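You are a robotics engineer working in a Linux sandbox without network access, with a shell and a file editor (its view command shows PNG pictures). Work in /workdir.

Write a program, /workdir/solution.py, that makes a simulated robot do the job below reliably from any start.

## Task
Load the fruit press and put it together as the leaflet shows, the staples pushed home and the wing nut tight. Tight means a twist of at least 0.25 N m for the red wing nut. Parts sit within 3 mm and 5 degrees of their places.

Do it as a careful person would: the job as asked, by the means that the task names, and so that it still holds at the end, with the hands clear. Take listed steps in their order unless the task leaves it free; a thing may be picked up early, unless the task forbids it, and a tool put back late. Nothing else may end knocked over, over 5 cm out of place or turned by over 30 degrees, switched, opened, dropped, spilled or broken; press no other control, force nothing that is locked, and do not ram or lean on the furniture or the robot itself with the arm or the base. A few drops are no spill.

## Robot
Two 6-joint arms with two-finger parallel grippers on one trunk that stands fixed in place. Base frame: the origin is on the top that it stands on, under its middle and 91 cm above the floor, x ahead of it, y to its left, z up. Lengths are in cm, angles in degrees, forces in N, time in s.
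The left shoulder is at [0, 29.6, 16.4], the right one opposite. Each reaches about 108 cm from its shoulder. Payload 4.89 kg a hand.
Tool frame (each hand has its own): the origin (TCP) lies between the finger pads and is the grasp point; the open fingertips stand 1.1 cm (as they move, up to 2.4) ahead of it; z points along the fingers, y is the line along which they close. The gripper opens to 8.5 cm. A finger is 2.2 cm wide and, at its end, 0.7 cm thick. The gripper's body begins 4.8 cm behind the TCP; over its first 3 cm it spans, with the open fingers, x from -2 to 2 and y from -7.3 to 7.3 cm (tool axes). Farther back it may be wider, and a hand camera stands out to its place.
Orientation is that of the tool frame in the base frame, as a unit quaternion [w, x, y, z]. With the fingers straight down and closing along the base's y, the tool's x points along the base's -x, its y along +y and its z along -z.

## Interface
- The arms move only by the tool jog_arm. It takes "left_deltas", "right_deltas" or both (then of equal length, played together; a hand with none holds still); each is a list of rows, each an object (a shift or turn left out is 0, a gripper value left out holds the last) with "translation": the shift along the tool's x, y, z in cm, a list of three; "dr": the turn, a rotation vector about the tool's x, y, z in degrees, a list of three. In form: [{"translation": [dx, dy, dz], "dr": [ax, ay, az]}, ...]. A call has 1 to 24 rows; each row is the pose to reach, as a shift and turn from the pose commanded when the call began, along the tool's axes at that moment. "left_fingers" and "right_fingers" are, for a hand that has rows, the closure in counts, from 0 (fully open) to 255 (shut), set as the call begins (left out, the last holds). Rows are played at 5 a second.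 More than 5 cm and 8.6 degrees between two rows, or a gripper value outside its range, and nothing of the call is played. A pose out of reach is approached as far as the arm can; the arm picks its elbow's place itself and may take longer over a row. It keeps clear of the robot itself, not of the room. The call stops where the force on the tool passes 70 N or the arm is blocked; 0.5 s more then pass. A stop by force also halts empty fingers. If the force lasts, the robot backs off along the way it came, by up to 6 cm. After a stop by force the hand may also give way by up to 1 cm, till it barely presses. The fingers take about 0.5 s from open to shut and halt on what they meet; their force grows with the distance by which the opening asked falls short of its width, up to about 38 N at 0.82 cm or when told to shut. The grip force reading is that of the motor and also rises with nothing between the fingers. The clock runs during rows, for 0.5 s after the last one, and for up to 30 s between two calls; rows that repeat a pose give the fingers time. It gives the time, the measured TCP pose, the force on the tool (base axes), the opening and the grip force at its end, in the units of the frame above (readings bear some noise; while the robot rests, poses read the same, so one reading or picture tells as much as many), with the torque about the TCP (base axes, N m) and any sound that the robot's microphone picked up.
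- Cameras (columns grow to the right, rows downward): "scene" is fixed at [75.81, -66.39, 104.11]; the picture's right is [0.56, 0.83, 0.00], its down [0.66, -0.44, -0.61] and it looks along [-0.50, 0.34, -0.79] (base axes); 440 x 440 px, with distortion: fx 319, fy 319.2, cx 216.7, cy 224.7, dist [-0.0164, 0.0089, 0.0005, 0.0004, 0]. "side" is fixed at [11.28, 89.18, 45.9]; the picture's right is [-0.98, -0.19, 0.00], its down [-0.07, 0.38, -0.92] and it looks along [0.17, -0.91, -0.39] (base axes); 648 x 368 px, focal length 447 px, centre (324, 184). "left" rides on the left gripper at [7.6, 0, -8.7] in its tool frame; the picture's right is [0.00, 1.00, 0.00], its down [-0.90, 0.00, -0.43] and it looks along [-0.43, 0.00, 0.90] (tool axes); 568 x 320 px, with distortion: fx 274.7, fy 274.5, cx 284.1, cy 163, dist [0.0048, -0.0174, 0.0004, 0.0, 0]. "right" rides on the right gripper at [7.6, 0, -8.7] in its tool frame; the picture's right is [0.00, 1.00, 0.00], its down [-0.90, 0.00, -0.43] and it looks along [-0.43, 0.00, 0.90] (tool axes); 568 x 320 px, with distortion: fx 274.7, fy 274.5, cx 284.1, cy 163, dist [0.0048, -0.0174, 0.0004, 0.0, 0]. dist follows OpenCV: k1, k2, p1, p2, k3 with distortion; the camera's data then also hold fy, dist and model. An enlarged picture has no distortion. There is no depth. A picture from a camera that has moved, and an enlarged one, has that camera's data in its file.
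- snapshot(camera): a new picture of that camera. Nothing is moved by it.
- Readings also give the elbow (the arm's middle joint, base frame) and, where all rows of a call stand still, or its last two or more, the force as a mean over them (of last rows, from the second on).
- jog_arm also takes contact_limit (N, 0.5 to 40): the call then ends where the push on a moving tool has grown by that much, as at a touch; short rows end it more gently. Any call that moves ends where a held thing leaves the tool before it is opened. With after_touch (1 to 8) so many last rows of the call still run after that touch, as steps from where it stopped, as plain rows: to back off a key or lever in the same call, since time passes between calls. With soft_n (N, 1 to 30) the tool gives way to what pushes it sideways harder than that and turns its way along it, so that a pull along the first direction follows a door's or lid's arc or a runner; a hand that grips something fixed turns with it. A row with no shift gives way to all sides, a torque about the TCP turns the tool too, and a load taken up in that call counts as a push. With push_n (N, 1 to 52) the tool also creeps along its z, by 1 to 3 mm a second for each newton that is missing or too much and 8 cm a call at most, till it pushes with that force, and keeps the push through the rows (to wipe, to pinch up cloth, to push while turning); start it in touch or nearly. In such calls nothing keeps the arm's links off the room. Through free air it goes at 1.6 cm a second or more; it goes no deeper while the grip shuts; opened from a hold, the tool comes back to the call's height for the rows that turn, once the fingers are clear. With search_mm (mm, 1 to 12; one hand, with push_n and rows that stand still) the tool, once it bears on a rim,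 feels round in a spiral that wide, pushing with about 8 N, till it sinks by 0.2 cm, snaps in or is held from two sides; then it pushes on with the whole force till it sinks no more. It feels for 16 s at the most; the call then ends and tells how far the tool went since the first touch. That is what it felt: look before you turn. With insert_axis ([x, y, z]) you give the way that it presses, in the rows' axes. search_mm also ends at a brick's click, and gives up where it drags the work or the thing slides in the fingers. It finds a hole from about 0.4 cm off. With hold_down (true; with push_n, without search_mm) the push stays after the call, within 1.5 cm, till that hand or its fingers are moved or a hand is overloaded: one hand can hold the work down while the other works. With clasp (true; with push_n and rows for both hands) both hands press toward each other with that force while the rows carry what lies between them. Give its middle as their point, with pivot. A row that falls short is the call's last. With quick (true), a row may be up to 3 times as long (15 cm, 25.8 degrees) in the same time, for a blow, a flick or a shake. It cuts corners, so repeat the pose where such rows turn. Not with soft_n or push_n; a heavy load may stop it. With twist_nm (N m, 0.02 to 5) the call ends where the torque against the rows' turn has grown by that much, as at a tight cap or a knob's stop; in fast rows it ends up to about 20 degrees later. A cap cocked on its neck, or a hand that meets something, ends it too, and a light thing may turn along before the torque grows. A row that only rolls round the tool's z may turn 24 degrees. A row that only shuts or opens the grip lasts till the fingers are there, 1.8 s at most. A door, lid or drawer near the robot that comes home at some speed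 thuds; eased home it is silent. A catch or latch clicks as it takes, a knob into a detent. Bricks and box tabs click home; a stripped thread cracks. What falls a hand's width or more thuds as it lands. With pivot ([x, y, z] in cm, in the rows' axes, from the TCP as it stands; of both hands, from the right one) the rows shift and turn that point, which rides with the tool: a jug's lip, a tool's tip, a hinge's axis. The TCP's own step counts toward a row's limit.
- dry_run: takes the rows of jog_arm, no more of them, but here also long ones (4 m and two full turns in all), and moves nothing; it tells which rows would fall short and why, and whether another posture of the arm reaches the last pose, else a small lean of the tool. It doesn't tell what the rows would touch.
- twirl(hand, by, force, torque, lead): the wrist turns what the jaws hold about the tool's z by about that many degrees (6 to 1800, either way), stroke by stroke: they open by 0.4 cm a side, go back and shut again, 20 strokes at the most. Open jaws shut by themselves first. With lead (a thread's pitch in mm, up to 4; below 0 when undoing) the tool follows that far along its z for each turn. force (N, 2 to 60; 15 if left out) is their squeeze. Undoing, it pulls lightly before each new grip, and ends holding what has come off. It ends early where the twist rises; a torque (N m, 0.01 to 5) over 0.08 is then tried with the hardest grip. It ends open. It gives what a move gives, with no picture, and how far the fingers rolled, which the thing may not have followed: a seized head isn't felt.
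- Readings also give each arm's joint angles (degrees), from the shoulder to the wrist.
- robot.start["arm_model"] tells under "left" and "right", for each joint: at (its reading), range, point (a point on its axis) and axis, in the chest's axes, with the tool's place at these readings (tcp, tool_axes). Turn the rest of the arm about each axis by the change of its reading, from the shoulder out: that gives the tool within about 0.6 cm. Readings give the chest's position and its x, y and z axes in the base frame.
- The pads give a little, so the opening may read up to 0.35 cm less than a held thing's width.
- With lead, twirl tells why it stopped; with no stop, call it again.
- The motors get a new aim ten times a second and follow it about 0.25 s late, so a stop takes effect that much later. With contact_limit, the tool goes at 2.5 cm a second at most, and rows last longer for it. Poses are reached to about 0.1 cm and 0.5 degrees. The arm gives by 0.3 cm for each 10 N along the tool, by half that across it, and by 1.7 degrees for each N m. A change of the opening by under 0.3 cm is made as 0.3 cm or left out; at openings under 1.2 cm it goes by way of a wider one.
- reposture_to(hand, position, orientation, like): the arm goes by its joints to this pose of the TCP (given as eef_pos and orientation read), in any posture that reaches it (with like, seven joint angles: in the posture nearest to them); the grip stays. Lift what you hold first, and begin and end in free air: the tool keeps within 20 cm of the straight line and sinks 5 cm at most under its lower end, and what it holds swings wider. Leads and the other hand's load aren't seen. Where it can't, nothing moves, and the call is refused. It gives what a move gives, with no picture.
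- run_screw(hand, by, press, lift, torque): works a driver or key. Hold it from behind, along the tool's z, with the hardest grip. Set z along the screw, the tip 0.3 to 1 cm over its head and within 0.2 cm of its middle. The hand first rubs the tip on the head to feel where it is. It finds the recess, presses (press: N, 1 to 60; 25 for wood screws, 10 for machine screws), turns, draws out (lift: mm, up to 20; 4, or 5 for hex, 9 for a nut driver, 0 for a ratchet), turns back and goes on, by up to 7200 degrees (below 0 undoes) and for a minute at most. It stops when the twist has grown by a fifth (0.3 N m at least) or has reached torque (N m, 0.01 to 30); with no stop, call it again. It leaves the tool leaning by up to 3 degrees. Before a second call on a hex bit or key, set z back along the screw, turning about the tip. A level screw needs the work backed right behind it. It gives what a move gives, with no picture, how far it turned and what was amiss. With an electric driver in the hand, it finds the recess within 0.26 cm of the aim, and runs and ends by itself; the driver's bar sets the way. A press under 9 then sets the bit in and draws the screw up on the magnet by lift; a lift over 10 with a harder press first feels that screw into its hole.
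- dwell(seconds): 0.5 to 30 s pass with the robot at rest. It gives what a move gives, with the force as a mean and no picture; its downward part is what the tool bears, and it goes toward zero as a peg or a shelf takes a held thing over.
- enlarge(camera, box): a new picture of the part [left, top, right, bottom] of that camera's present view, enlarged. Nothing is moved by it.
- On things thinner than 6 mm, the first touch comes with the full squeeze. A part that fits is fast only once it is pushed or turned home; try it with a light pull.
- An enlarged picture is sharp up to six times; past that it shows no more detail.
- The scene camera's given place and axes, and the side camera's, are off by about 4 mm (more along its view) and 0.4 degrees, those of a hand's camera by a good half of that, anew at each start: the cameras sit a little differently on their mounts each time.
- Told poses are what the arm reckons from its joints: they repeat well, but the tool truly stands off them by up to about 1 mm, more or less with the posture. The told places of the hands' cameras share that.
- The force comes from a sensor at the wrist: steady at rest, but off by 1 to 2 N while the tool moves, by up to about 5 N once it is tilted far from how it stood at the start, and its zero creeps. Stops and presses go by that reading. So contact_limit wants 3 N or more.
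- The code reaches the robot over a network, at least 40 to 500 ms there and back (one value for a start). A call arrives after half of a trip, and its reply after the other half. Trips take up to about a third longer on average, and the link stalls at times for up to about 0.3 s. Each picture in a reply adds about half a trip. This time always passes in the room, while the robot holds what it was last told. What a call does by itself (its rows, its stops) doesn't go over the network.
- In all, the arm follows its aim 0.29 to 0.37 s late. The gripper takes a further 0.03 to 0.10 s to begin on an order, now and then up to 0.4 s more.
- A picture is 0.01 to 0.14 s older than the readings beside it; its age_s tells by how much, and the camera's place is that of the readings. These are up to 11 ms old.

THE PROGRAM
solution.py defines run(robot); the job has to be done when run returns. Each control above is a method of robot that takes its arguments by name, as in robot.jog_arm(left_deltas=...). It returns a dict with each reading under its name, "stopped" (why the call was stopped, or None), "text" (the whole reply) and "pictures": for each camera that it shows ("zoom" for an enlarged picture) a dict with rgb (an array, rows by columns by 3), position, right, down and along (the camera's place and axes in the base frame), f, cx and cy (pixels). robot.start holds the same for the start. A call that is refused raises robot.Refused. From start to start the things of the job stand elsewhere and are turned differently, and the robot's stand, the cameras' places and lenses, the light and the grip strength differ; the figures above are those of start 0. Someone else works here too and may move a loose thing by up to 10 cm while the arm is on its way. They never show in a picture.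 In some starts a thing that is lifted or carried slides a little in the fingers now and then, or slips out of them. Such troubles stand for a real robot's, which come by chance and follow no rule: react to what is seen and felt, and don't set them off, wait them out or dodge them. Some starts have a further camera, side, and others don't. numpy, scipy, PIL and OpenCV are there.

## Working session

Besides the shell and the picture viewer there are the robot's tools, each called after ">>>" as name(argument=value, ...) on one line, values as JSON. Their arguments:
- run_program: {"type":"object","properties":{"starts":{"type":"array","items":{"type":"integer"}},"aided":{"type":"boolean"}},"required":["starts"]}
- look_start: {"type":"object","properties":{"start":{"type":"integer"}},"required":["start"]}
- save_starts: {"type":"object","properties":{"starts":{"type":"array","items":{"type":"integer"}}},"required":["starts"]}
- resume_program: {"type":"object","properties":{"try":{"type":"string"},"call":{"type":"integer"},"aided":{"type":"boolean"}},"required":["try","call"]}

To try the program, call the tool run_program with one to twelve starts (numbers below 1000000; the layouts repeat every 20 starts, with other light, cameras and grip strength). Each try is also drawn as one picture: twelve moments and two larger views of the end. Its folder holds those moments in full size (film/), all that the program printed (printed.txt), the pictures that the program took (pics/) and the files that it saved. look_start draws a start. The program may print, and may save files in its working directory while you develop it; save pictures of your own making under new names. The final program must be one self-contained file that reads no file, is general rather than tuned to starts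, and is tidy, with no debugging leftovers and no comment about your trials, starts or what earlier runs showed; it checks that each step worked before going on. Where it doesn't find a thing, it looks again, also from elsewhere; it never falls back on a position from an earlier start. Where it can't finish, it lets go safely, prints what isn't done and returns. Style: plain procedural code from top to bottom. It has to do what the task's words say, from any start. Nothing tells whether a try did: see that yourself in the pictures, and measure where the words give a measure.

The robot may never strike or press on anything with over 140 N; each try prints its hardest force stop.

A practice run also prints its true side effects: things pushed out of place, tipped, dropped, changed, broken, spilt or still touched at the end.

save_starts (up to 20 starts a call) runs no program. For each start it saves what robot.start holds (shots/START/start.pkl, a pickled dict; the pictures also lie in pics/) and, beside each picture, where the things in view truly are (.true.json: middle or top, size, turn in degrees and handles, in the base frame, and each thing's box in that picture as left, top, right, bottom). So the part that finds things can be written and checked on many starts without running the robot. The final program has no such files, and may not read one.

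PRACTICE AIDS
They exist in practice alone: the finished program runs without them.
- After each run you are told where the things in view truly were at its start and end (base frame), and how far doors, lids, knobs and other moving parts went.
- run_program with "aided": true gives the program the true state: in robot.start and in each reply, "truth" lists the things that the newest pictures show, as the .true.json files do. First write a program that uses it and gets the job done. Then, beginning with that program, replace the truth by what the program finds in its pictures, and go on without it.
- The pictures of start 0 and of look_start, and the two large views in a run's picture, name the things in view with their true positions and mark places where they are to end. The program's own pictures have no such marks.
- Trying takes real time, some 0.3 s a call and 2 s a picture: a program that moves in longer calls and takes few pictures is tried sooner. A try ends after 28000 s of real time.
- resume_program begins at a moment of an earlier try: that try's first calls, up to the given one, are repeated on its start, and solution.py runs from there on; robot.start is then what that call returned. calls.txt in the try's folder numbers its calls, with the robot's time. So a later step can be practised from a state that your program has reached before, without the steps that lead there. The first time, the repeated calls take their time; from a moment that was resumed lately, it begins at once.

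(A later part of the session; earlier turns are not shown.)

```bash
cd /workdir; cat src/80_job.py; cat tools/debug.py
```

```text
# ---------------------------------------------------------------- the wing nut

TIGHT = 0.25


def turning_room(hand, tool):
    """How far the wrist can turn clockwise from this pose."""
    joints = joints_for(hand, tool)
    return -1.0 if joints is None or abs(joints[5]) > 168 else 168 - SIDE[hand] * joints[5]


def roll(robot, hand, angle, step, **options):
    """Turns the tool about its own axis; clockwise, seen from above, for an angle over 0."""
    count = int(np.ceil(abs(angle) / step))
    return play(robot, hand, [tool_pose(hand) @ turn(z=angle * (i + 1) / count) for i in range(count)], **options)


def twist_now(robot, hand):
    return noted(robot.dwell(seconds=0.5))[hand + '_torque'][2]


def on_spindle(name):
    return norm(on_press(name)[:2, 3]) < 0.3 and tilt_of(on_press(name)) < 6 and on_press(name)[2, 3] < SPINDLE_TOP - 0.2


def regrip_nut(robot, hand):
    """Lets go of the nut, turns the wrist back above its wings and takes it again; gives the twist that the free hand reads."""
    name, held = held_name(hand), HELD.pop(hand)
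    set_fingers(robot, hand, held['grasp']['width'] + 0.7)
    glide(robot, hand, shift(z=3.2) @ tool_pose(hand), 1.6)
    pose, score = best_fit(name, [picture(robot, hand, points_of(name))], [THINGS[name]['pose'] @ turn(z=yaw) for yaw in (0, 12, -12)],
                           np.array([0.02, 0.02, 0.05, 0.01, 0.01, 20]))
    if score < 0.8 * FAIR:
        raise Trouble('the nut does not stand on the spindle as it was left')
    THINGS[name]['pose'] = shift(*THINGS['pan']['pose'][:2, 3], pose[2, 3]) @ turn(z=yaw_of(pose))
    upright = [grasp for grasp in GRASPS['nut'] if grasp['pose'][2, 2] < -0.99]
    grasp = max(upright, key=lambda grasp: turning_room(hand, THINGS[name]['pose'] @ grasp['pose']))
    tool = THINGS[name]['pose'] @ grasp['pose']
    roll(robot, hand, turning_room(hand, tool_pose(hand)) - turning_room(hand, tool), 22)
    glide(robot, hand, shift(z=2.8) @ tool)
    ease(robot, hand, tool, 'on its way to the nut')
    free_twist = twist_now(robot, hand)
    set_fingers(robot, hand, 0)
    HELD[hand] = {**held, 'grasp': grasp, 'pose': inv(tool_pose(hand)) @ THINGS[name]['pose']}
    return free_twist


def screw_down(robot, hand):
    """Runs the nut down the spindle stroke by stroke, and tightens it in small steps."""
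    name, free_twist, twists = held_name(hand), twist_now(robot, hand), []
    THINGS[name]['seat'] = None
    for _ in range(18):
        stopped = roll(robot, hand, turning_room(hand, tool_pose(hand)), 8, push_n=5, twist_nm=0.15)
        while stopped and turning_room(hand, tool_pose(hand)) > 4 and on_press(held_name(hand))[2, 3] < 17.6:
            twists.append(twist_now(robot, hand) - free_twist)
            if twists[-1] > 1.6 * TIGHT or (np.array(twists) > 1.1 * TIGHT).sum() > 16:
                return
            roll(robot, hand, 2, 0.7)
        free_twist = regrip_nut(robot, hand)
    raise Trouble('the nut does not come tight')


# ---------------------------------------------------------------- the job

def take(robot, name, goals, by_detour):
    """Takes hold of a thing in a way that leads to one of the goals; gives that move, and whether it is only a detour."""
    views = examine(robot, name)
    grasps = takeable(name, THINGS[name]['pose'])
    READING['barred'].clear()
    for _ in range(10):
        move = plan_move(name, THINGS[name]['pose'], grasps, goals)
        detour = not move and by_detour and plan_detour(name, grasps, goals)
        move = move or detour or plan_handover(name, grasps, goals)
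        if not move:
            break
        if approach(robot, name, move):
            grip(robot, name, move, views)
            return move, bool(detour)
        READING['barred'].append((move['hand'], move['grasp']['number']))
    raise Trouble('there is no way to take the %s' % name)


def install(robot, name):
    """Brings one part to a free seat of its kind."""
    kind = THINGS[name]['kind']
    taken = [THINGS[other]['seat'] for other in seated(kind)]
    places = [seat @ like for number, seat in enumerate(TASK[kind][0]) if number not in taken for like in likes_of(kind)]
    goals = [THINGS['pan']['pose'] @ place for place in places]
    for by_detour in (True, True, False):
        move, detour = take(robot, name, goals, by_detour)
        if not detour:
            break
        raise_held(robot, move['hand'], move['slant'])
        glance_at_held(robot, move['hand'])
        set_down(robot, move['hand'], move['goal'])
    hands = [move['hand']]
    if kind != 'nut' or not on_spindle(name):
        raise_held(robot, move['hand'], move['slant'])
        look_at_held(robot, move['hand'])
        if move['goal'] is None:
            move = hand_over(robot, move['hand'], goals, move['parking'])
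        hands = bring_to_seat(robot, move['hand'], next(place for place, goal in zip(places, goals) if goal is move['goal']))
    if kind == 'nut':
        screw_down(robot, move['hand'])
    let_go(robot, move['hand'])
    THINGS[name]['seat'] = None
    check_seat(robot, sight_pan(robot, hands), name)
    READING['tried'].clear()


def put_aside(robot, hand):
    """Leaves the held thing where it was taken or at a free spot; the nut stays on the spindle."""
    name = held_name(hand)
    if THINGS[name]['kind'] == 'nut' and on_spindle(name):
        THINGS[name]['seat'] = None
        return let_go(robot, hand)
    raise_held(robot, hand)
    glance_at_held(robot, hand)
    origin, holding = HELD[hand]['origin'], {**HELD[hand]['grasp'], 'pose': inv(HELD[hand]['pose']), 'merit': 0}
    choices = [[origin]] if norm(origin[:2, 3] - THINGS['pan']['pose'][:2, 3]) > PAN_RADIUS else []
    for goals in choices + list(standing(name)) + list(standing(name, [frame(THINGS[name]['pose'][:3, :3])])):
        for _, grasp, goal in placings(name, [holding], goals):
            parking, room = room_to_place(name, goal, hand, grasp)
            if room > 0.2:
                park(robot, OTHER[hand], parking)
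                return set_down(robot, hand, goal)
    raise Trouble('there is no place to put the %s down' % name)


def note_fall(name):
    """Expects a thing that has slipped out to lie below where it was."""
    thing, others = THINGS[name], obstacles(name)
    while points_of(name)[:, 2].min() > 0.2 and distance_between(shape_of(name), thing['pose'], others) > -0.1:
        thing['pose'] = shift(z=-0.2) @ thing['pose']
    thing.pop('felt', None)
    if over_press(name):
        thing['seat'] = None


def free_hands(robot):
    """Puts aside what is still held and takes both hands up and out."""
    for hand in list(HELD):
        if holds(hand):
            put_aside(robot, hand)
        else:
            note_fall(HELD.pop(hand)['name'])
    for hand in SIDE:
        if hand_room(tool_pose(hand), gap_now(hand), obstacles() + [(LOW_AIR, np.eye(4))]) < 1.5:
            set_fingers(robot, hand, min(gap_now(hand) + 0.6, OPEN))
            withdraw(robot, hand)


def next_kind():
    return next((kind for kind, (seats, _) in TASK.items() if len(seated(kind)) < len(seats)), None)


def check_top(robot):
    """Measures again the parts that were seated last."""
    for name in next((seated(kind) for kind in list(TASK)[-2::-1] if seated(kind)), []):
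        hands = []
        for hand in SIDE:
            eyes = [(tool_pose(other) @ CAMERA)[:3, 3] for other in hands]
            hands += [hand] * take_viewpoint(robot, hand, points_of(name), 32, eyes, 45, solids_but(name))
        check_seat(robot, sight_pan(robot, hands), name)


def build(robot):
    """Works through the leaflet, until all is seated or one kind of part has given too much trouble."""
    stale = True
    while next_kind() and TROUBLES.count(next_kind()) < 9:
        kind = next_kind()
        try:
            free_hands(robot)
            if stale:
                survey(robot, len(TROUBLES))
                stale = False
                check_top(robot)
            loose = [name for name, thing in THINGS.items() if thing['kind'] == kind and name not in seated(kind)]
            loose = [name for name in loose if 'seat' in THINGS[name]] or sorted(loose, key=lambda name: -THINGS[name]['score'])
            if not loose:
                raise Trouble('a %s is not to be seen' % kind)
            install(robot, loose[TROUBLES.count(kind) // 2 % len(loose)])
        except (Trouble, robot.Refused) as trouble:
            print(trouble)
            TROUBLES.append(kind)
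            stale = stale or not isinstance(trouble, Setback)


def stand_back(robot):
    """Lets go of what is still held, in the end right below where it is, and takes both arms away from the work."""
    for attempt in range(4):
        try:
            for hand in [hand for hand in HELD if attempt > 1 and holds(hand)]:
                touch_down(robot, hand, shift(z=-points_of(held_name(hand))[:, 2].min()) @ tool_pose(hand))
                let_go(robot, hand)
            free_hands(robot)
            for hand in sorted(SIDE, key=lambda hand: -tool_pose(hand)[2, 3]):
                park(robot, hand)
            return
        except (Trouble, robot.Refused) as trouble:
            print(trouble)


def run(robot):
    begin(robot)
    build(robot)
    stand_back(robot)
    undone = [kind for kind, (seats, _) in TASK.items() if len(seated(kind)) < len(seats)]
    print('not done: ' + ', '.join(undone) if undone else 'the press is put together')


# ================================================================ DEBUG (never in the final program)
import pickle as _pk, time as _tm, os as _os, traceback as _tb
np.set_printoptions(precision=2, suppress=True, linewidth=200)
_KIND={'fruit press pan':'pan','press basket half':'half','basket staple':'staple','apple pulp bag':'bag','half moon board':'moon','pressing block':'block','pressure plate':'plate','brass thrust washer':'washer','red wing nut':'nut'}
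_D={'calls':0,'n':0,'truth':[],'log':open('log.txt','w')}
_print=print
def force_now(hand): return np.array(READING[hand+'_contact_force'],float)
def _log(*a):
    _print('[%d %.0fs]'%(_D['calls'],READING.get('time',0)),*a,file=_D['log'],flush=True)
def print(*a):
    _log('PRINT',*a); _print('[%d]'%_D['calls'],*a)
class _Proxy:
    def __init__(s,r): s.r=r; s.start=r.start; s.Refused=r.Refused
    def __getattr__(s,k):
        def f(**kw):
            _D['calls']+=1
            out=getattr(s.r,k)(**kw)
            if out.get('truth'): _D['truth']=out['truth']
            if out.get('stopped'):
                h='left' if 'left_deltas' in kw else 'right'
                _log('STOP',h,out['stopped'].split(':',1)[-1][:45],'F',out[h+'_contact_force'],'T',out[h+'_torque'],'gap',out[h+'_finger_gap'])
            for key in out:
                if 'out of reach' in key:
                    h=key.split()[0]; jj=np.delete(np.array(out[h+'_joint angles']),2); oj=np.delete(np.array(out[OTHER[h]+'_joint angles']),2)
                    _log('SHORT',h,out[key][:90],jj,oj,'room %.1f'%body_room(h,jj,out[h+'_finger_gap'],oj),[f.name for f in _tb.extract_stack()[-8:-1] if f.name not in('g','play')])
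            return out
        return f
def _vs(name,pose=None):
    t=THINGS[name]; pose=t['pose'] if pose is None else pose; k=t['kind']
    c=moved(pose,SHAPES[k]['middle'] if k!='pan' else (0,-1.25,9.5))
    s='%s yaw %.1f tilt %.1f'%(c,yaw_of(pose),tilt_of(pose))
    T=[x for x in _D['truth'] if _KIND.get(x['name'])==k]
    if T:
        x=min(T,key=lambda x:norm(c-x['centre'])); s+=' | err %s true yaw %.0f tilt %.0f'%(c-x['centre'],x['yaw'],x['tilt'])
    return s
def _shot(tag,name,views):
    ims=[]
    for v in views:
        im=(255*(v['rgb']/255.)**0.75).astype(np.uint8).copy()
        e=visible_edges(shape_of(name),THINGS[name]['pose'],v,solids_but(name))
        for p in projected(v,moved(THINGS[name]['pose'],e[:,:3]))[0]: cv2.circle(im,(int(p[0]*16),int(p[1]*16)),14,(0,255,255),-1,cv2.LINE_AA,4)
        ims.append(cv2.resize(im[::-1,::-1],(568,320)))
    if ims: cv2.imwrite('d%03d_%s_%s.jpg'%(_D['calls'],tag,name.replace(' ','')),np.hstack(ims)[...,::-1],[1,88])
def _strip(views): return [{k:x for k,x in v.items() if k not in('tones','slopes')} for v in views]
def _wrap(fname,before=None,after=None):
    f=globals()[fname]
    def g(*a,**k):
        if before: before(*a,**k)
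        try: r=f(*a,**k)
        except Trouble:
            if after and fname in('measure_held',): _shot('FAIL',HELD[a[0]]['name'],a[1])
            raise
        if after: after(r,*a,**k)
        return r
    globals()[fname]=g
def _state(*a):
    _pk.dump((THINGS,HELD,MOUNT,{k:READING[k] for k in READING if k in('calibrated','tried','surveys')},_D['calls']),open('state%d.pkl'%_D['calls'],'wb'))
    _log('=== state',*a[1:])
def _bf(r,name,views,*a,**k):
    _D['last']=(name,views,r[1])
    import sys
    c=sys._getframe(2).f_code.co_name
    if c in('grip','regrip_nut') and len(views)==1: _log(c,'view %.2f'%r[1],_vs(name,r[0]))
_wrap('best_fit',after=_bf)
_wrap('install',before=_state)
_wrap('take_stock',before=lambda views,*a:_pk.dump(([{**v,'rgb':cv2.imencode('.png',v['rgb'])[1],'free':v['free'].astype(np.float16)} for v in _strip(views)],THINGS,MOUNT,_D['truth']),open('survey%d.pkl'%_D['calls'],'wb')),
      after=lambda r,*a:[_log('stock',n,'%.2f'%t.get('score',0),_vs(n)) for n,t in THINGS.items() if t['kind']!='holder'])
_wrap('calibrate',after=lambda r,*a:_log('mount',*['%s %s %s'%(h,M[:3,3],rotation_vector(M)) for h,M in MOUNT.items()]))
def _ex(r,robot,name): _log('examine',name,len(r),'%.2f'%THINGS[name]['score'],_vs(name)); _shot('ex',name,r)
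_wrap('examine',after=_ex)
def _tk(robot,name,m,views):
    g=m['grasp']; _log('take',name,m['hand'],m['parking'],'tip',moved(g['pose'],(0,0,fingertip(g['width']))),'no %d tilt %.0f'%(g['number'],180-tilt_of(THINGS[name]['pose']@g['pose'])),'open %.1f room %.1f slant %d'%(g['opening'],m['room'],m['slant']))
_wrap('grip',before=_tk)
_wrap('approach',after=lambda r,robot,name,m:r or _log('barred',name,m['hand'],m['grasp']['number'],'room %.1f slant %d'%(m['room'],m['slant'])))
_wrap('set_fingers',after=lambda r,robot,hand,gap:gap==0 and _log('closed %.2f'%r))
def _mh(r,hand,views):
    n=HELD[hand]['name']; d=HELD[hand]['pose']@HELD[hand]['grasp']['pose']
    _log('held',n,len(views),'%.2f'%_D['last'][2],'gap %.2f'%gap_now(hand),'slip',d[:3,3],rotation_vector(d),_vs(n)); _shot('held',n,views)
_wrap('measure_held',after=_mh)
_wrap('sight_pan',after=lambda r,*a:_log('pan',_vs('pan'),*['%s %s'%(h,(M@THINGS['pan']['pose']-THINGS['pan']['pose'])[:3,3]) for h,M in r.items()]))
_wrap('touch_down',after=lambda r,robot,hand,*a:_log('touch %.2f'%r,force_now(hand)))
def _mf(r,name,seat,*a): _log('seat',name,'%.2f'%_D['last'][2],'ok' if r else 'BAD','off',misfit(name,seat),on_press(name)[:3,3],_vs(name)); _shot('seat',name,_D['last'][1])
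_wrap('sits_well',after=_mf)
_wrap('plan_detour',after=lambda r,name,*a:_log('detour',name,r and (r['hand'],r['goal'][:3,3])))
_survey,_check_top=survey,check_top
def survey(robot,n):
    if not(RESUME and n==0): _survey(robot,n)
def check_top(robot):
    if not(RESUME and _D.setdefault('tops',0)==0): _check_top(robot)
    _D['tops']=1
_wrap('twist_now',after=lambda r,robot,hand:_log('twist %.2f z %.2f yaw %.0f'%(r,on_press('nut')[2,3],yaw_of(tool_pose(hand)@DOWN)),force_now(hand),READING.get('sound') or ''))
_wrap('plan_passing',after=lambda r,name,hand,g,*a:_log('passing',name,hand,g['number'],r and (r['grasp']['number'],moved(r['meeting'],shape_of(name)['middle']),(r['meeting']@g['pose'])[:3,2],(r['meeting']@r['grasp']['pose'])[:3,2])))
_wrap('note_fall',after=lambda r,name:_log('fall',name,_vs(name)))
_travel=travel
def travel(robot,hand,goal,gap=None):
    try: _travel(robot,hand,goal,gap)
    except Trouble:
        _log('travel failed',joints_now(hand),joints_for(hand,goal),(goal-tool_pose(hand))[:3,3],READING['text'][:300].replace('\n',' ')); raise
_run,_begin=run,begin
def begin(robot):
    _begin(robot)
    if RESUME:
        T,H,M,R,c=_pk.load(open(RESUME,'rb')); THINGS.update(T); HELD.update(H); MOUNT.update(M); READING.update(R); _D['calls']=c
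def run(robot):
    try: _run(_Proxy(robot))
    except Exception: _log(_tb.format_exc()); _print(_tb.format_exc()[-700:])
    import resource; _log('cpu %.0f rss %d'%(_tm.process_time(),resource.getrusage(resource.RUSAGE_SELF).ru_maxrss//1024))
def _dump(tag,name,views,**k):
    vs=[{**v,'rgb':cv2.imencode('.png',v['rgb'])[1]} for v in _strip(views)]
    _pk.dump(dict(name=name,views=vs,things=THINGS,held=HELD,mount=MOUNT,truth=_D['truth'],reading={a:b for a,b in READING.items() if a not in('text','truth')},**k),open('f%03d_%s.pkl'%(_D['calls'],tag),'wb'))
_wrap('measure_held',before=lambda hand,views:hand in HELD and _dump('held',HELD[hand]['name'],views,hand=hand))
def _bf0(name,views,starts,*a,**k):
    import sys
    c=sys._getframe(2).f_code.co_name
    if c in('examine','check_seat','regrip_nut','grip'): _dump(c,name,views,starts=starts if isinstance(starts,list) else [starts])
_wrap('anchors_in',before=lambda views:_dump('sight_pan','pan',views))
_wrap('best_fit',before=_bf0)
_wrap('searched_fit',before=_bf0,after=lambda r,name,views,*a:r[1]<GOOD and _log('poor fit',name,'%.2f'%r[1],_vs(name,r[0])))
_wrap('push_staple',after=lambda r,robot,hand,goal:_log('pushed',r,'%.2f'%(tool_pose(hand)-goal)[2,3],force_now(hand)))
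```

```bash
cd /workdir; cat src/20_shapes.py; cat src/40_vision.py
```

```text
# ---------------------------------------------------------------- shapes
# A shape holds convex solids (rows of face planes) and samples of its edges (rows of point,
# direction, the normals of both faces, 1 where the edge shows only as an outline, and its rounding).

def arc(radius, first=0.0, last=360.0, count=24, centre=(0, 0)):
    angles = np.radians(np.linspace(first, last, count, endpoint=last - first != 360))
    return np.c_[np.cos(angles), np.sin(angles)] * radius + centre


def rectangle(x0, x1, y0, y1):
    return np.array([[x0, y0], [x1, y0], [x1, y1], [x0, y1]], float)


def segment(radius, flat, count=13):
    angle = np.degrees(np.arcsin(flat / radius))
    return arc(radius, angle, 180 - angle, count)


def side_normals(outline):
    along = unit(np.roll(outline, -1, axis=0) - outline)
    return np.c_[along[:, 1], -along[:, 0], np.zeros(len(outline))]


def solid(outline, low, high):
    normals = side_normals(outline)
    sides = np.c_[normals, -(normals[:, :2] * outline).sum(1)]
    return np.vstack([sides, [0, 0, 1, -high], [0, 0, -1, low]])


def edge(start, end, first, second, outline_only=0, spacing=0.4):
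    start, end = np.array(start, float), np.array(end, float)
    count = max(1, int(round(norm(end - start) / spacing)))
    points = start + (end - start) * ((np.arange(count) + 0.5) / count)[:, None]
    return np.c_[points, np.tile(np.r_[unit(end - start), first, second, outline_only, 0], (count, 1))]


def rim(outline, height, facing=1, closed=True, spacing=0.4):
    """The edges of an outline at one height, between a level face and the sides."""
    pairs = zip(outline, np.roll(outline, -1, axis=0), side_normals(outline))
    rows = [edge([*a, height], [*b, height], (0, 0, facing), n, 0, spacing) for a, b, n in pairs]
    return np.vstack(rows if closed else rows[:-1])


def uprights(outline, low, high, spacing=0.4):
    normals = side_normals(outline)
    corners = zip(outline, np.roll(normals, 1, axis=0), normals)
    return np.vstack([edge([*p, low], [*p, high], a, b, a @ b > 0.8, spacing) for p, a, b in corners])


def prism(outline, low, high, spacing=0.4):
    edges = [rim(outline, high, 1, True, spacing), rim(outline, low, -1, True, spacing), uprights(outline, low, high, spacing)]
    return {'solids': [solid(outline, low, high)], 'edges': np.vstack(edges)}


def rounded(shape, radius):
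    shape['edges'][:, 13] = radius
    shape['edges'][:, 12] = np.maximum(shape['edges'][:, 12], radius > 0.15)
    return shape


def marks(*edges):
    return {'solids': [], 'edges': np.vstack(edges)}


def bulk(*solids):
    return {'solids': list(solids), 'edges': np.zeros((0, 14))}


def hole(radius, height, centre=(0, 0), count=16):
    edges = rim(arc(radius, count=count, centre=centre), height, spacing=0.3)
    edges[:, 9:12] = (0, 0, 1)
    return marks(edges)


def placed(pose, shape):
    edges = shape['edges'].copy()
    edges[:, :3] = moved(pose, edges[:, :3])
    for column in (3, 6, 9):
        edges[:, column:column + 3] = edges[:, column:column + 3] @ pose[:3, :3].T
    return {'solids': [planes @ inv(pose) for planes in shape['solids']], 'edges': edges}


def depth_outside(planes, points):
    """How far the points are outside a convex solid at least; negative inside it."""
    return (points @ planes[:, :3].T + planes[:, 3]).max(-1)


def joined(*shapes):
    """One shape from several, without the edges that are buried in it."""
    solids = [planes for shape in shapes for planes in shape['solids']]
    edges = np.vstack([shape['edges'] for shape in shapes])
    for planes in solids:
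        edges = edges[depth_outside(planes, edges[:, :3]) > -0.08]
    low, high = edges[:, :3].min(0), edges[:, :3].max(0)
    return {'solids': solids, 'edges': edges, 'middle': (low + high) / 2, 'reach': norm(high - low) / 2}


def slab(length, width, corner):
    """The outline of a rectangle with round corners."""
    x, y = length / 2 - corner, width / 2 - corner
    return np.vstack([arc(corner, 90 * i, 90 * i + 90, 3, centre) for i, centre in enumerate([(x, y), (-x, y), (-x, -y), (x, -y)])])


FLOOR, SPINDLE_TOP, SPINDLE_RADIUS = 4.0, 19.0, 0.8
PAN_RADIUS, PAN_RIM = 10.83, 5.52
WALL_INNER, WALL_OUTER, WALL_TOP = 6.23, 6.91, 8.5
LUG_X, LUG_Y, LUG_TOP = 8.2, 1.1, 7.47
PIN_LENGTH = 2.2
BOARD_TOP = 1.2
ACROSS_X = frame([[0, 0, 1], [1, 0, 0], [0, 1, 0]])


def pan_shape():
    outer, inner = arc(PAN_RADIUS + 0.02, count=48), arc(PAN_RADIUS - 0.5, count=48)
    ring = [hole(radius, FLOOR + 0.38, count=48) for radius in (7.21, 7.65)]
    wall = [solid(np.vstack([arc(PAN_RADIUS, a, a + 22.5, 2), arc(PAN_RADIUS - 0.4, a, a + 22.5, 2)[::-1]]), FLOOR, PAN_RIM)
            for a in np.arange(0, 360, 22.5)]
    tabs = [marks(rim(rectangle(a, b, -0.13, 0.13), FLOOR + 0.4, spacing=0.15)) for a, b in ((6.0, 7.2), (-7.2, -6.0))]
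    spout = [edge((x, -11.2, 3.6), (x, -12.8, 3.6), (0, 0, 1), (0, 0, 1), 0, 0.2) for x in (-0.55, 0.55)]
    spindle = arc(SPINDLE_RADIUS + 0.015, count=16)
    return joined(bulk(solid(arc(PAN_RADIUS, count=16), 0, FLOOR), *wall, solid(rectangle(-0.6, 0.6, -13.3, -10), 1.5, 3.6)),
                  marks(rim(outer, PAN_RIM, spacing=0.7), rim(inner, PAN_RIM, spacing=0.7), *spout), *ring, *tabs,
                  bulk(solid(spindle, FLOOR, SPINDLE_TOP - 0.15)), marks(uprights(spindle, FLOOR + 0.5, SPINDLE_TOP - 0.3, 0.5)),
                  hole(0.63, SPINDLE_TOP), marks(edge((-1, 0, 0), (1, 0, 0), (0, 0, -1), (0, 0, -1))))


def half_shape():
    inner, outer, hoop = segment(WALL_INNER + 0.02, 0.35, 17), segment(WALL_OUTER + 0.02, 0.37, 17), segment(7.08, 0.4, 17)
    wall = np.vstack([outer, inner[::-1]])
    staves = [solid(np.array([hoop[i], hoop[i + 2], inner[i + 2], inner[i]]), 0, WALL_TOP) for i in range(0, 16, 2)]
    hoops = np.vstack([rim(hoop, height, closed=False, spacing=0.6) for height in (1.48, 3.05, 6.0, 7.55)])
    hoops[:, 6:9] = hoops[:, 9:12]
    gaps = []
    for i in range(2, 16, 2):
        inward = np.r_[-unit(inner[i]), 0]
        gaps += [edge([*inner[i], WALL_TOP], [*outer[i], WALL_TOP], (0, 0, 1), (0, 0, 1), 0, 0.3),
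                 edge([*inner[i], 0.3], [*inner[i], WALL_TOP - 0.3], inward, inward, 0, 1.0)]
    lugs = []
    for x in (-LUG_X, LUG_X):
        lugs += [prism(arc(0.75, count=16, centre=(x, LUG_Y)), 5.93, LUG_TOP), hole(0.35, LUG_TOP, (x, LUG_Y), 10)]
    return joined(bulk(*staves), marks(rim(wall, WALL_TOP), rim(wall, 0, -1), uprights(wall, 0, WALL_TOP), hoops, *gaps), *lugs)


def leaflet_shape():
    profile = np.array([[-9.65, 0], [9.65, 0], [9.65, 26.5]])
    return joined(placed(ACROSS_X, prism(profile, -21, 21, 1.0)))


SHAPES = {
    'pan': pan_shape(),
    'bag': joined(rounded(prism(segment(5.74, 1.02), 0, 5.18), 0.14)),
    'half': half_shape(),
    'staple': joined(rounded(prism(rectangle(-0.5, 0.5, -1.8, 1.8), PIN_LENGTH, 4.8, 0.2), 0.28),
                     *[prism(arc(0.3, count=12, centre=(0, y)), 0, PIN_LENGTH, 0.25) for y in (-LUG_Y, LUG_Y)]),
    'moon': joined(prism(segment(6.02, 0.91), 0, 1.17), rounded(prism(rectangle(-4.02, 4.02, 2.5, 3.84), 1.17, 2.77), 0.1)),
    'block': joined(rounded(prism(rectangle(-1.1, 1.1, -4.3, 4.3), 0, 2.4), 0.14)),
    'plate': joined(prism(arc(4.34, count=32), 0, 0.8), prism(arc(1.73), 0.8, 2.38), hole(0.87, 2.38)),
    'washer': joined(prism(arc(1.83), 0, 0.39), hole(0.89, 0.39)),
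    'nut': joined(prism(arc(1.83, count=8), 0, 2.98), hole(0.83, 2.98, count=12),
                  *[rounded(prism(rectangle(x, x + 3.3, -0.7, 0.7), 1.2, 2.98), 0.4) for x in (1.5, -4.8)]),
    'board': joined(prism(slab(27, 29, 1.3), 0, BOARD_TOP, 0.8)),
    'holder': joined(prism(rectangle(-2.1, 2.1, -2.5, 2.5), -0.4, PIN_LENGTH, 0.8)),
    'leaflet': leaflet_shape(),
    'unseen': joined(prism(rectangle(14, 90, -70, 70), 0, 20, 50), prism(rectangle(56, 90, -32, 32), 20, 29, 50)),
}

# ---------------------------------------------------------------- pictures and edge fitting

MOUNT = {'left': np.eye(4), 'right': np.eye(4)}
STEP = np.float32(1 / 4000)


def view_of(picture, hand, blockers=()):
    """A picture without distortion, with its camera; blockers are solids that may hide things in it."""
    rgb, f = picture['rgb'], float(picture['f'])
    centre = np.array([picture['cx'], picture['cy']]) - 0.5
    if 'dist' in picture:
        given = np.array([[f, 0, centre[0]], [0, picture.get('fy', f), centre[1]], [0, 0, 1]])
        wanted = np.array([[f, 0, centre[0]], [0, f, centre[1]], [0, 0, 1]])
        maps = cv2.initUndistortRectifyMap(given, np.array(picture['dist'], float), None, wanted, rgb.shape[1::-1], cv2.CV_32FC1)
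        rgb = cv2.remap(rgb, *maps, cv2.INTER_CUBIC, borderMode=cv2.BORDER_REPLICATE)
    left, _, right = np.linalg.svd(np.c_[picture['right'], picture['down'], picture['along']])
    return {'hand': hand, 'told': frame(left @ right, picture['position']), 'f': f, 'centre': centre, 'rgb': rgb,
            'slopes': {}, 'blockers': list(blockers)}


def tones_of(view, blur):
    """The picture's brightness and two colour contrasts, on a scale that shade doesn't change."""
    red, green, blue = np.moveaxis(np.log(view['rgb'].astype(np.float32) + 20), 2, 0)
    return cv2.GaussianBlur(np.dstack([(red + green + blue) / 3, 1.5 * (red - green), 1.2 * (green - blue)]), (0, 0), blur)


def camera_of(view):
    return view['told'] @ MOUNT[view['hand']]


def projected(view, points):
    local = moved(inv(camera_of(view)), points)
    depth = np.maximum(local[..., 2], 0.5)
    return local[..., :2] * (view['f'] / depth)[..., None] + view['centre'], depth


def in_picture(view, pixels, border=3):
    return ((pixels > border) & (pixels < np.array(view['rgb'].shape[1::-1]) - 1 - border)).all(-1)


def sampled(image, pixels):
    return cv2.remap(image, pixels.astype(np.float32), None, cv2.INTER_LINEAR, borderMode=cv2.BORDER_REPLICATE)


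def slopes_of(view, blur):
    """The tones' slopes along columns and rows, scaled so that a sharp step reads its own height in STEP units."""
    level = int(np.clip(round(2 * np.log2(max(blur, 1.0))), 0, 6))
    if level not in view['slopes']:
        sigma = 2 ** (level / 2)
        soft, scale = tones_of(view, sigma), 2.5 * np.hypot(sigma, 1.0) / 8 / STEP
        view['slopes'][level] = [cv2.Sobel(soft, -1, 1 - i, i, scale=scale).round().astype(np.int16) for i in (0, 1)]
    return view['slopes'][level]


def hidden(points, eye, solids):
    """Which points have one of the solids between them and the eye."""
    towards = eye - points
    starts = points + 0.2 * unit(towards)
    found = np.zeros(len(points), bool)
    for planes in solids:
        offset = starts @ planes[:, :3].T + planes[:, 3] + 0.04
        speed = towards @ planes[:, :3].T
        crossing = -offset / np.where(np.abs(speed) < 1e-9, 1e-9, speed)
        enter = np.where(speed < 0, crossing, 0).max(1)
        leave = np.where(speed >= 0, crossing, 1).min(1)
        found |= np.maximum(enter, 0) < np.minimum(leave, 1)
    return found


def facing_edges(shape, eye):
    """The edges of a shape that show from an eye, given in the shape's frame."""
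    edges = shape['edges']
    towards = unit(eye - edges[:, :3])
    first, second = (edges[:, 6:9] * towards).sum(1), (edges[:, 9:12] * towards).sum(1)
    shown = np.where(edges[:, 12] > 0, first * second < 0, np.maximum(first, second) > 0.05)
    shown &= np.abs((edges[:, 3:6] * towards).sum(1)) < 0.97
    if len(shape['solids']) > 1:
        shown[shown] = ~hidden(edges[shown, :3], eye, shape['solids'])
    corner, beside = edges[:, 6:9] + edges[:, 9:12], unit(np.cross(edges[:, 3:6], towards))
    outward = np.where((first * second < 0)[:, None], beside * np.sign((beside * corner).sum(1))[:, None], unit(corner))
    inset = corner / (1 + (edges[:, 6:9] * edges[:, 9:12]).sum(1, keepdims=True))
    return np.c_[edges[:, :3] + edges[:, 13:] * (outward - inset), edges[:, 3:]][shown]


def visible_edges(shape, pose, view, blockers):
    eye = camera_of(view)[:3, 3]
    edges = facing_edges(shape, moved(inv(pose), eye))
    points = moved(pose, edges[:, :3])
    inside = in_picture(view, projected(view, points)[0])
    edges, points = edges[inside], points[inside]
    ray = moved(pose, shape['middle']) + np.linspace(0, 1, 40)[:, None] * (eye - moved(pose, shape['middle']))
    near = [planes for planes in list(blockers) + view['blockers'] if depth_outside(planes, ray).min() < shape['reach']]
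    return edges[~hidden(points, eye, near)]


def edge_matches(view, pose, edges, span):
    """Looks across each edge sample for the picture's edge, up to span cm to either side.

    Gives the offsets (cm), their strengths (0 to 1), the points, and the direction in which each point has to move.
    """
    points = moved(pose, edges[:, :3])
    pixels, depth = projected(view, points)
    along = unit(projected(view, points + 0.05 * edges[:, 3:6] @ pose[:3, :3].T)[0] - pixels)
    across = np.c_[-along[:, 1], along[:, 0]]
    scale = view['f'] / depth
    reach = np.maximum(span * scale, 2.0)
    steps = np.linspace(-1, 1, 21)
    probes = pixels[:, None] + (reach[:, None] * steps)[..., None] * across[:, None]
    by_column, by_row = (STEP * sampled(slope, probes) for slope in slopes_of(view, 0.16 * np.median(reach)))
    rise = norm(by_column * across[:, None, :1] + by_row * across[:, None, 1:], axis=2)
    drift = norm(by_column * along[:, None, :1] + by_row * along[:, None, 1:], axis=2)
    clean = np.maximum(rise - 1.2 * drift, 0)[:, 1:-1]
    strength = clean ** 2 / (clean ** 2 + 0.09 ** 2) * ((rise[:, 1:-1] >= rise[:, :-2]) & (rise[:, 1:-1] > rise[:, 2:]))
    best = (strength * (clean + 0.1) ** 0.3 * np.exp(-1.5 * steps[1:-1] ** 2)).argmax(1)
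    rows = np.arange(len(best))
    before, peak, after = (rise[rows, best + i] for i in range(3))
    fine = np.clip(0.5 * (before - after) / np.minimum(before - 2 * peak + after, -1e-6), -0.5, 0.5)
    offset = (steps[best + 1] + 0.1 * fine) * reach / scale
    direction = np.c_[across, -(across * (pixels - view['centre'])).sum(1) / view['f']] @ camera_of(view)[:3, :3].T
    return offset, strength[rows, best], points, direction


LOOSE = np.array([3, 3, 3, 30, 30, 30.0])
LEVEL = np.array([3, 3, 0.001, 0.01, 0.01, 30.0])
SPANS = (1.0, 0.7, 0.5, 0.35, 0.25, 0.18, 0.15)


def fitted(shape, pose, views, blockers=(), slack=LOOSE, spans=SPANS, axes=np.eye(3), calibrate=False):
    """Moves a shape until its edges lie on those in the views; gives the pose and how well they agree (0 to 1).

    slack is how far it may well be off, in shifts and turns along the given axes. With calibrate, the mounts
    of the hands' cameras are fitted along with it.
    """
    hands = sorted({view['hand'] for view in views}) if calibrate else []
    slack = np.concatenate([slack] + [np.full(6, 0.5)] * len(hands))
    total = np.zeros(len(slack))
    for number, span in enumerate(spans):
        if number % 3 == 0:
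            shown = [(view, visible_edges(shape, pose, view, blockers)) for view in views]
        middle = moved(pose, shape['middle'])
        offsets, strengths, rows = [np.zeros(0)], [np.zeros(0)], [np.zeros((0, len(slack)))]
        for view, edges in shown:
            if len(edges) < 4:
                continue
            offset, strength, points, direction = edge_matches(view, pose, edges, span)
            row = np.zeros((len(offset), len(slack)))
            row[:, :6] = np.c_[direction @ axes, np.radians(np.cross(points - middle, direction) @ axes)]
            if calibrate:
                camera, column = camera_of(view), 6 + 6 * hands.index(view['hand'])
                lever = np.cross(points - camera[:3, 3], direction)
                row[:, column:column + 6] = -np.c_[direction @ camera[:3, :3], np.radians(lever @ camera[:3, :3])]
            offsets.append(offset), strengths.append(strength), rows.append(row)
        offset, strength, row = np.concatenate(offsets), np.concatenate(strengths), np.vstack(rows)
        step = np.zeros(len(slack))
        for scale in (span, 0.5 * span, 0.3 * span):
            weight = strength / (1 + ((offset - row @ step) / scale) ** 2) ** 2 / span ** 2
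            normal = row.T @ (row * weight[:, None]) + np.diag(slack ** -2.0)
            step = np.linalg.solve(normal, row.T @ (weight * offset) - total / slack ** 2)
        total += step
        pose = shift(*axes @ step[:3]) @ turned_about(pose, middle, axes @ step[3:6])
        for i, hand in enumerate(hands):
            MOUNT[hand] = MOUNT[hand] @ shift(*step[6 + 6 * i:9 + 6 * i]) @ turn(*step[9 + 6 * i:12 + 6 * i])
    agreement = strength * np.exp(-((offset - row @ step) / 0.12) ** 2)
    return pose, agreement.sum() / (len(agreement) + 15)
```

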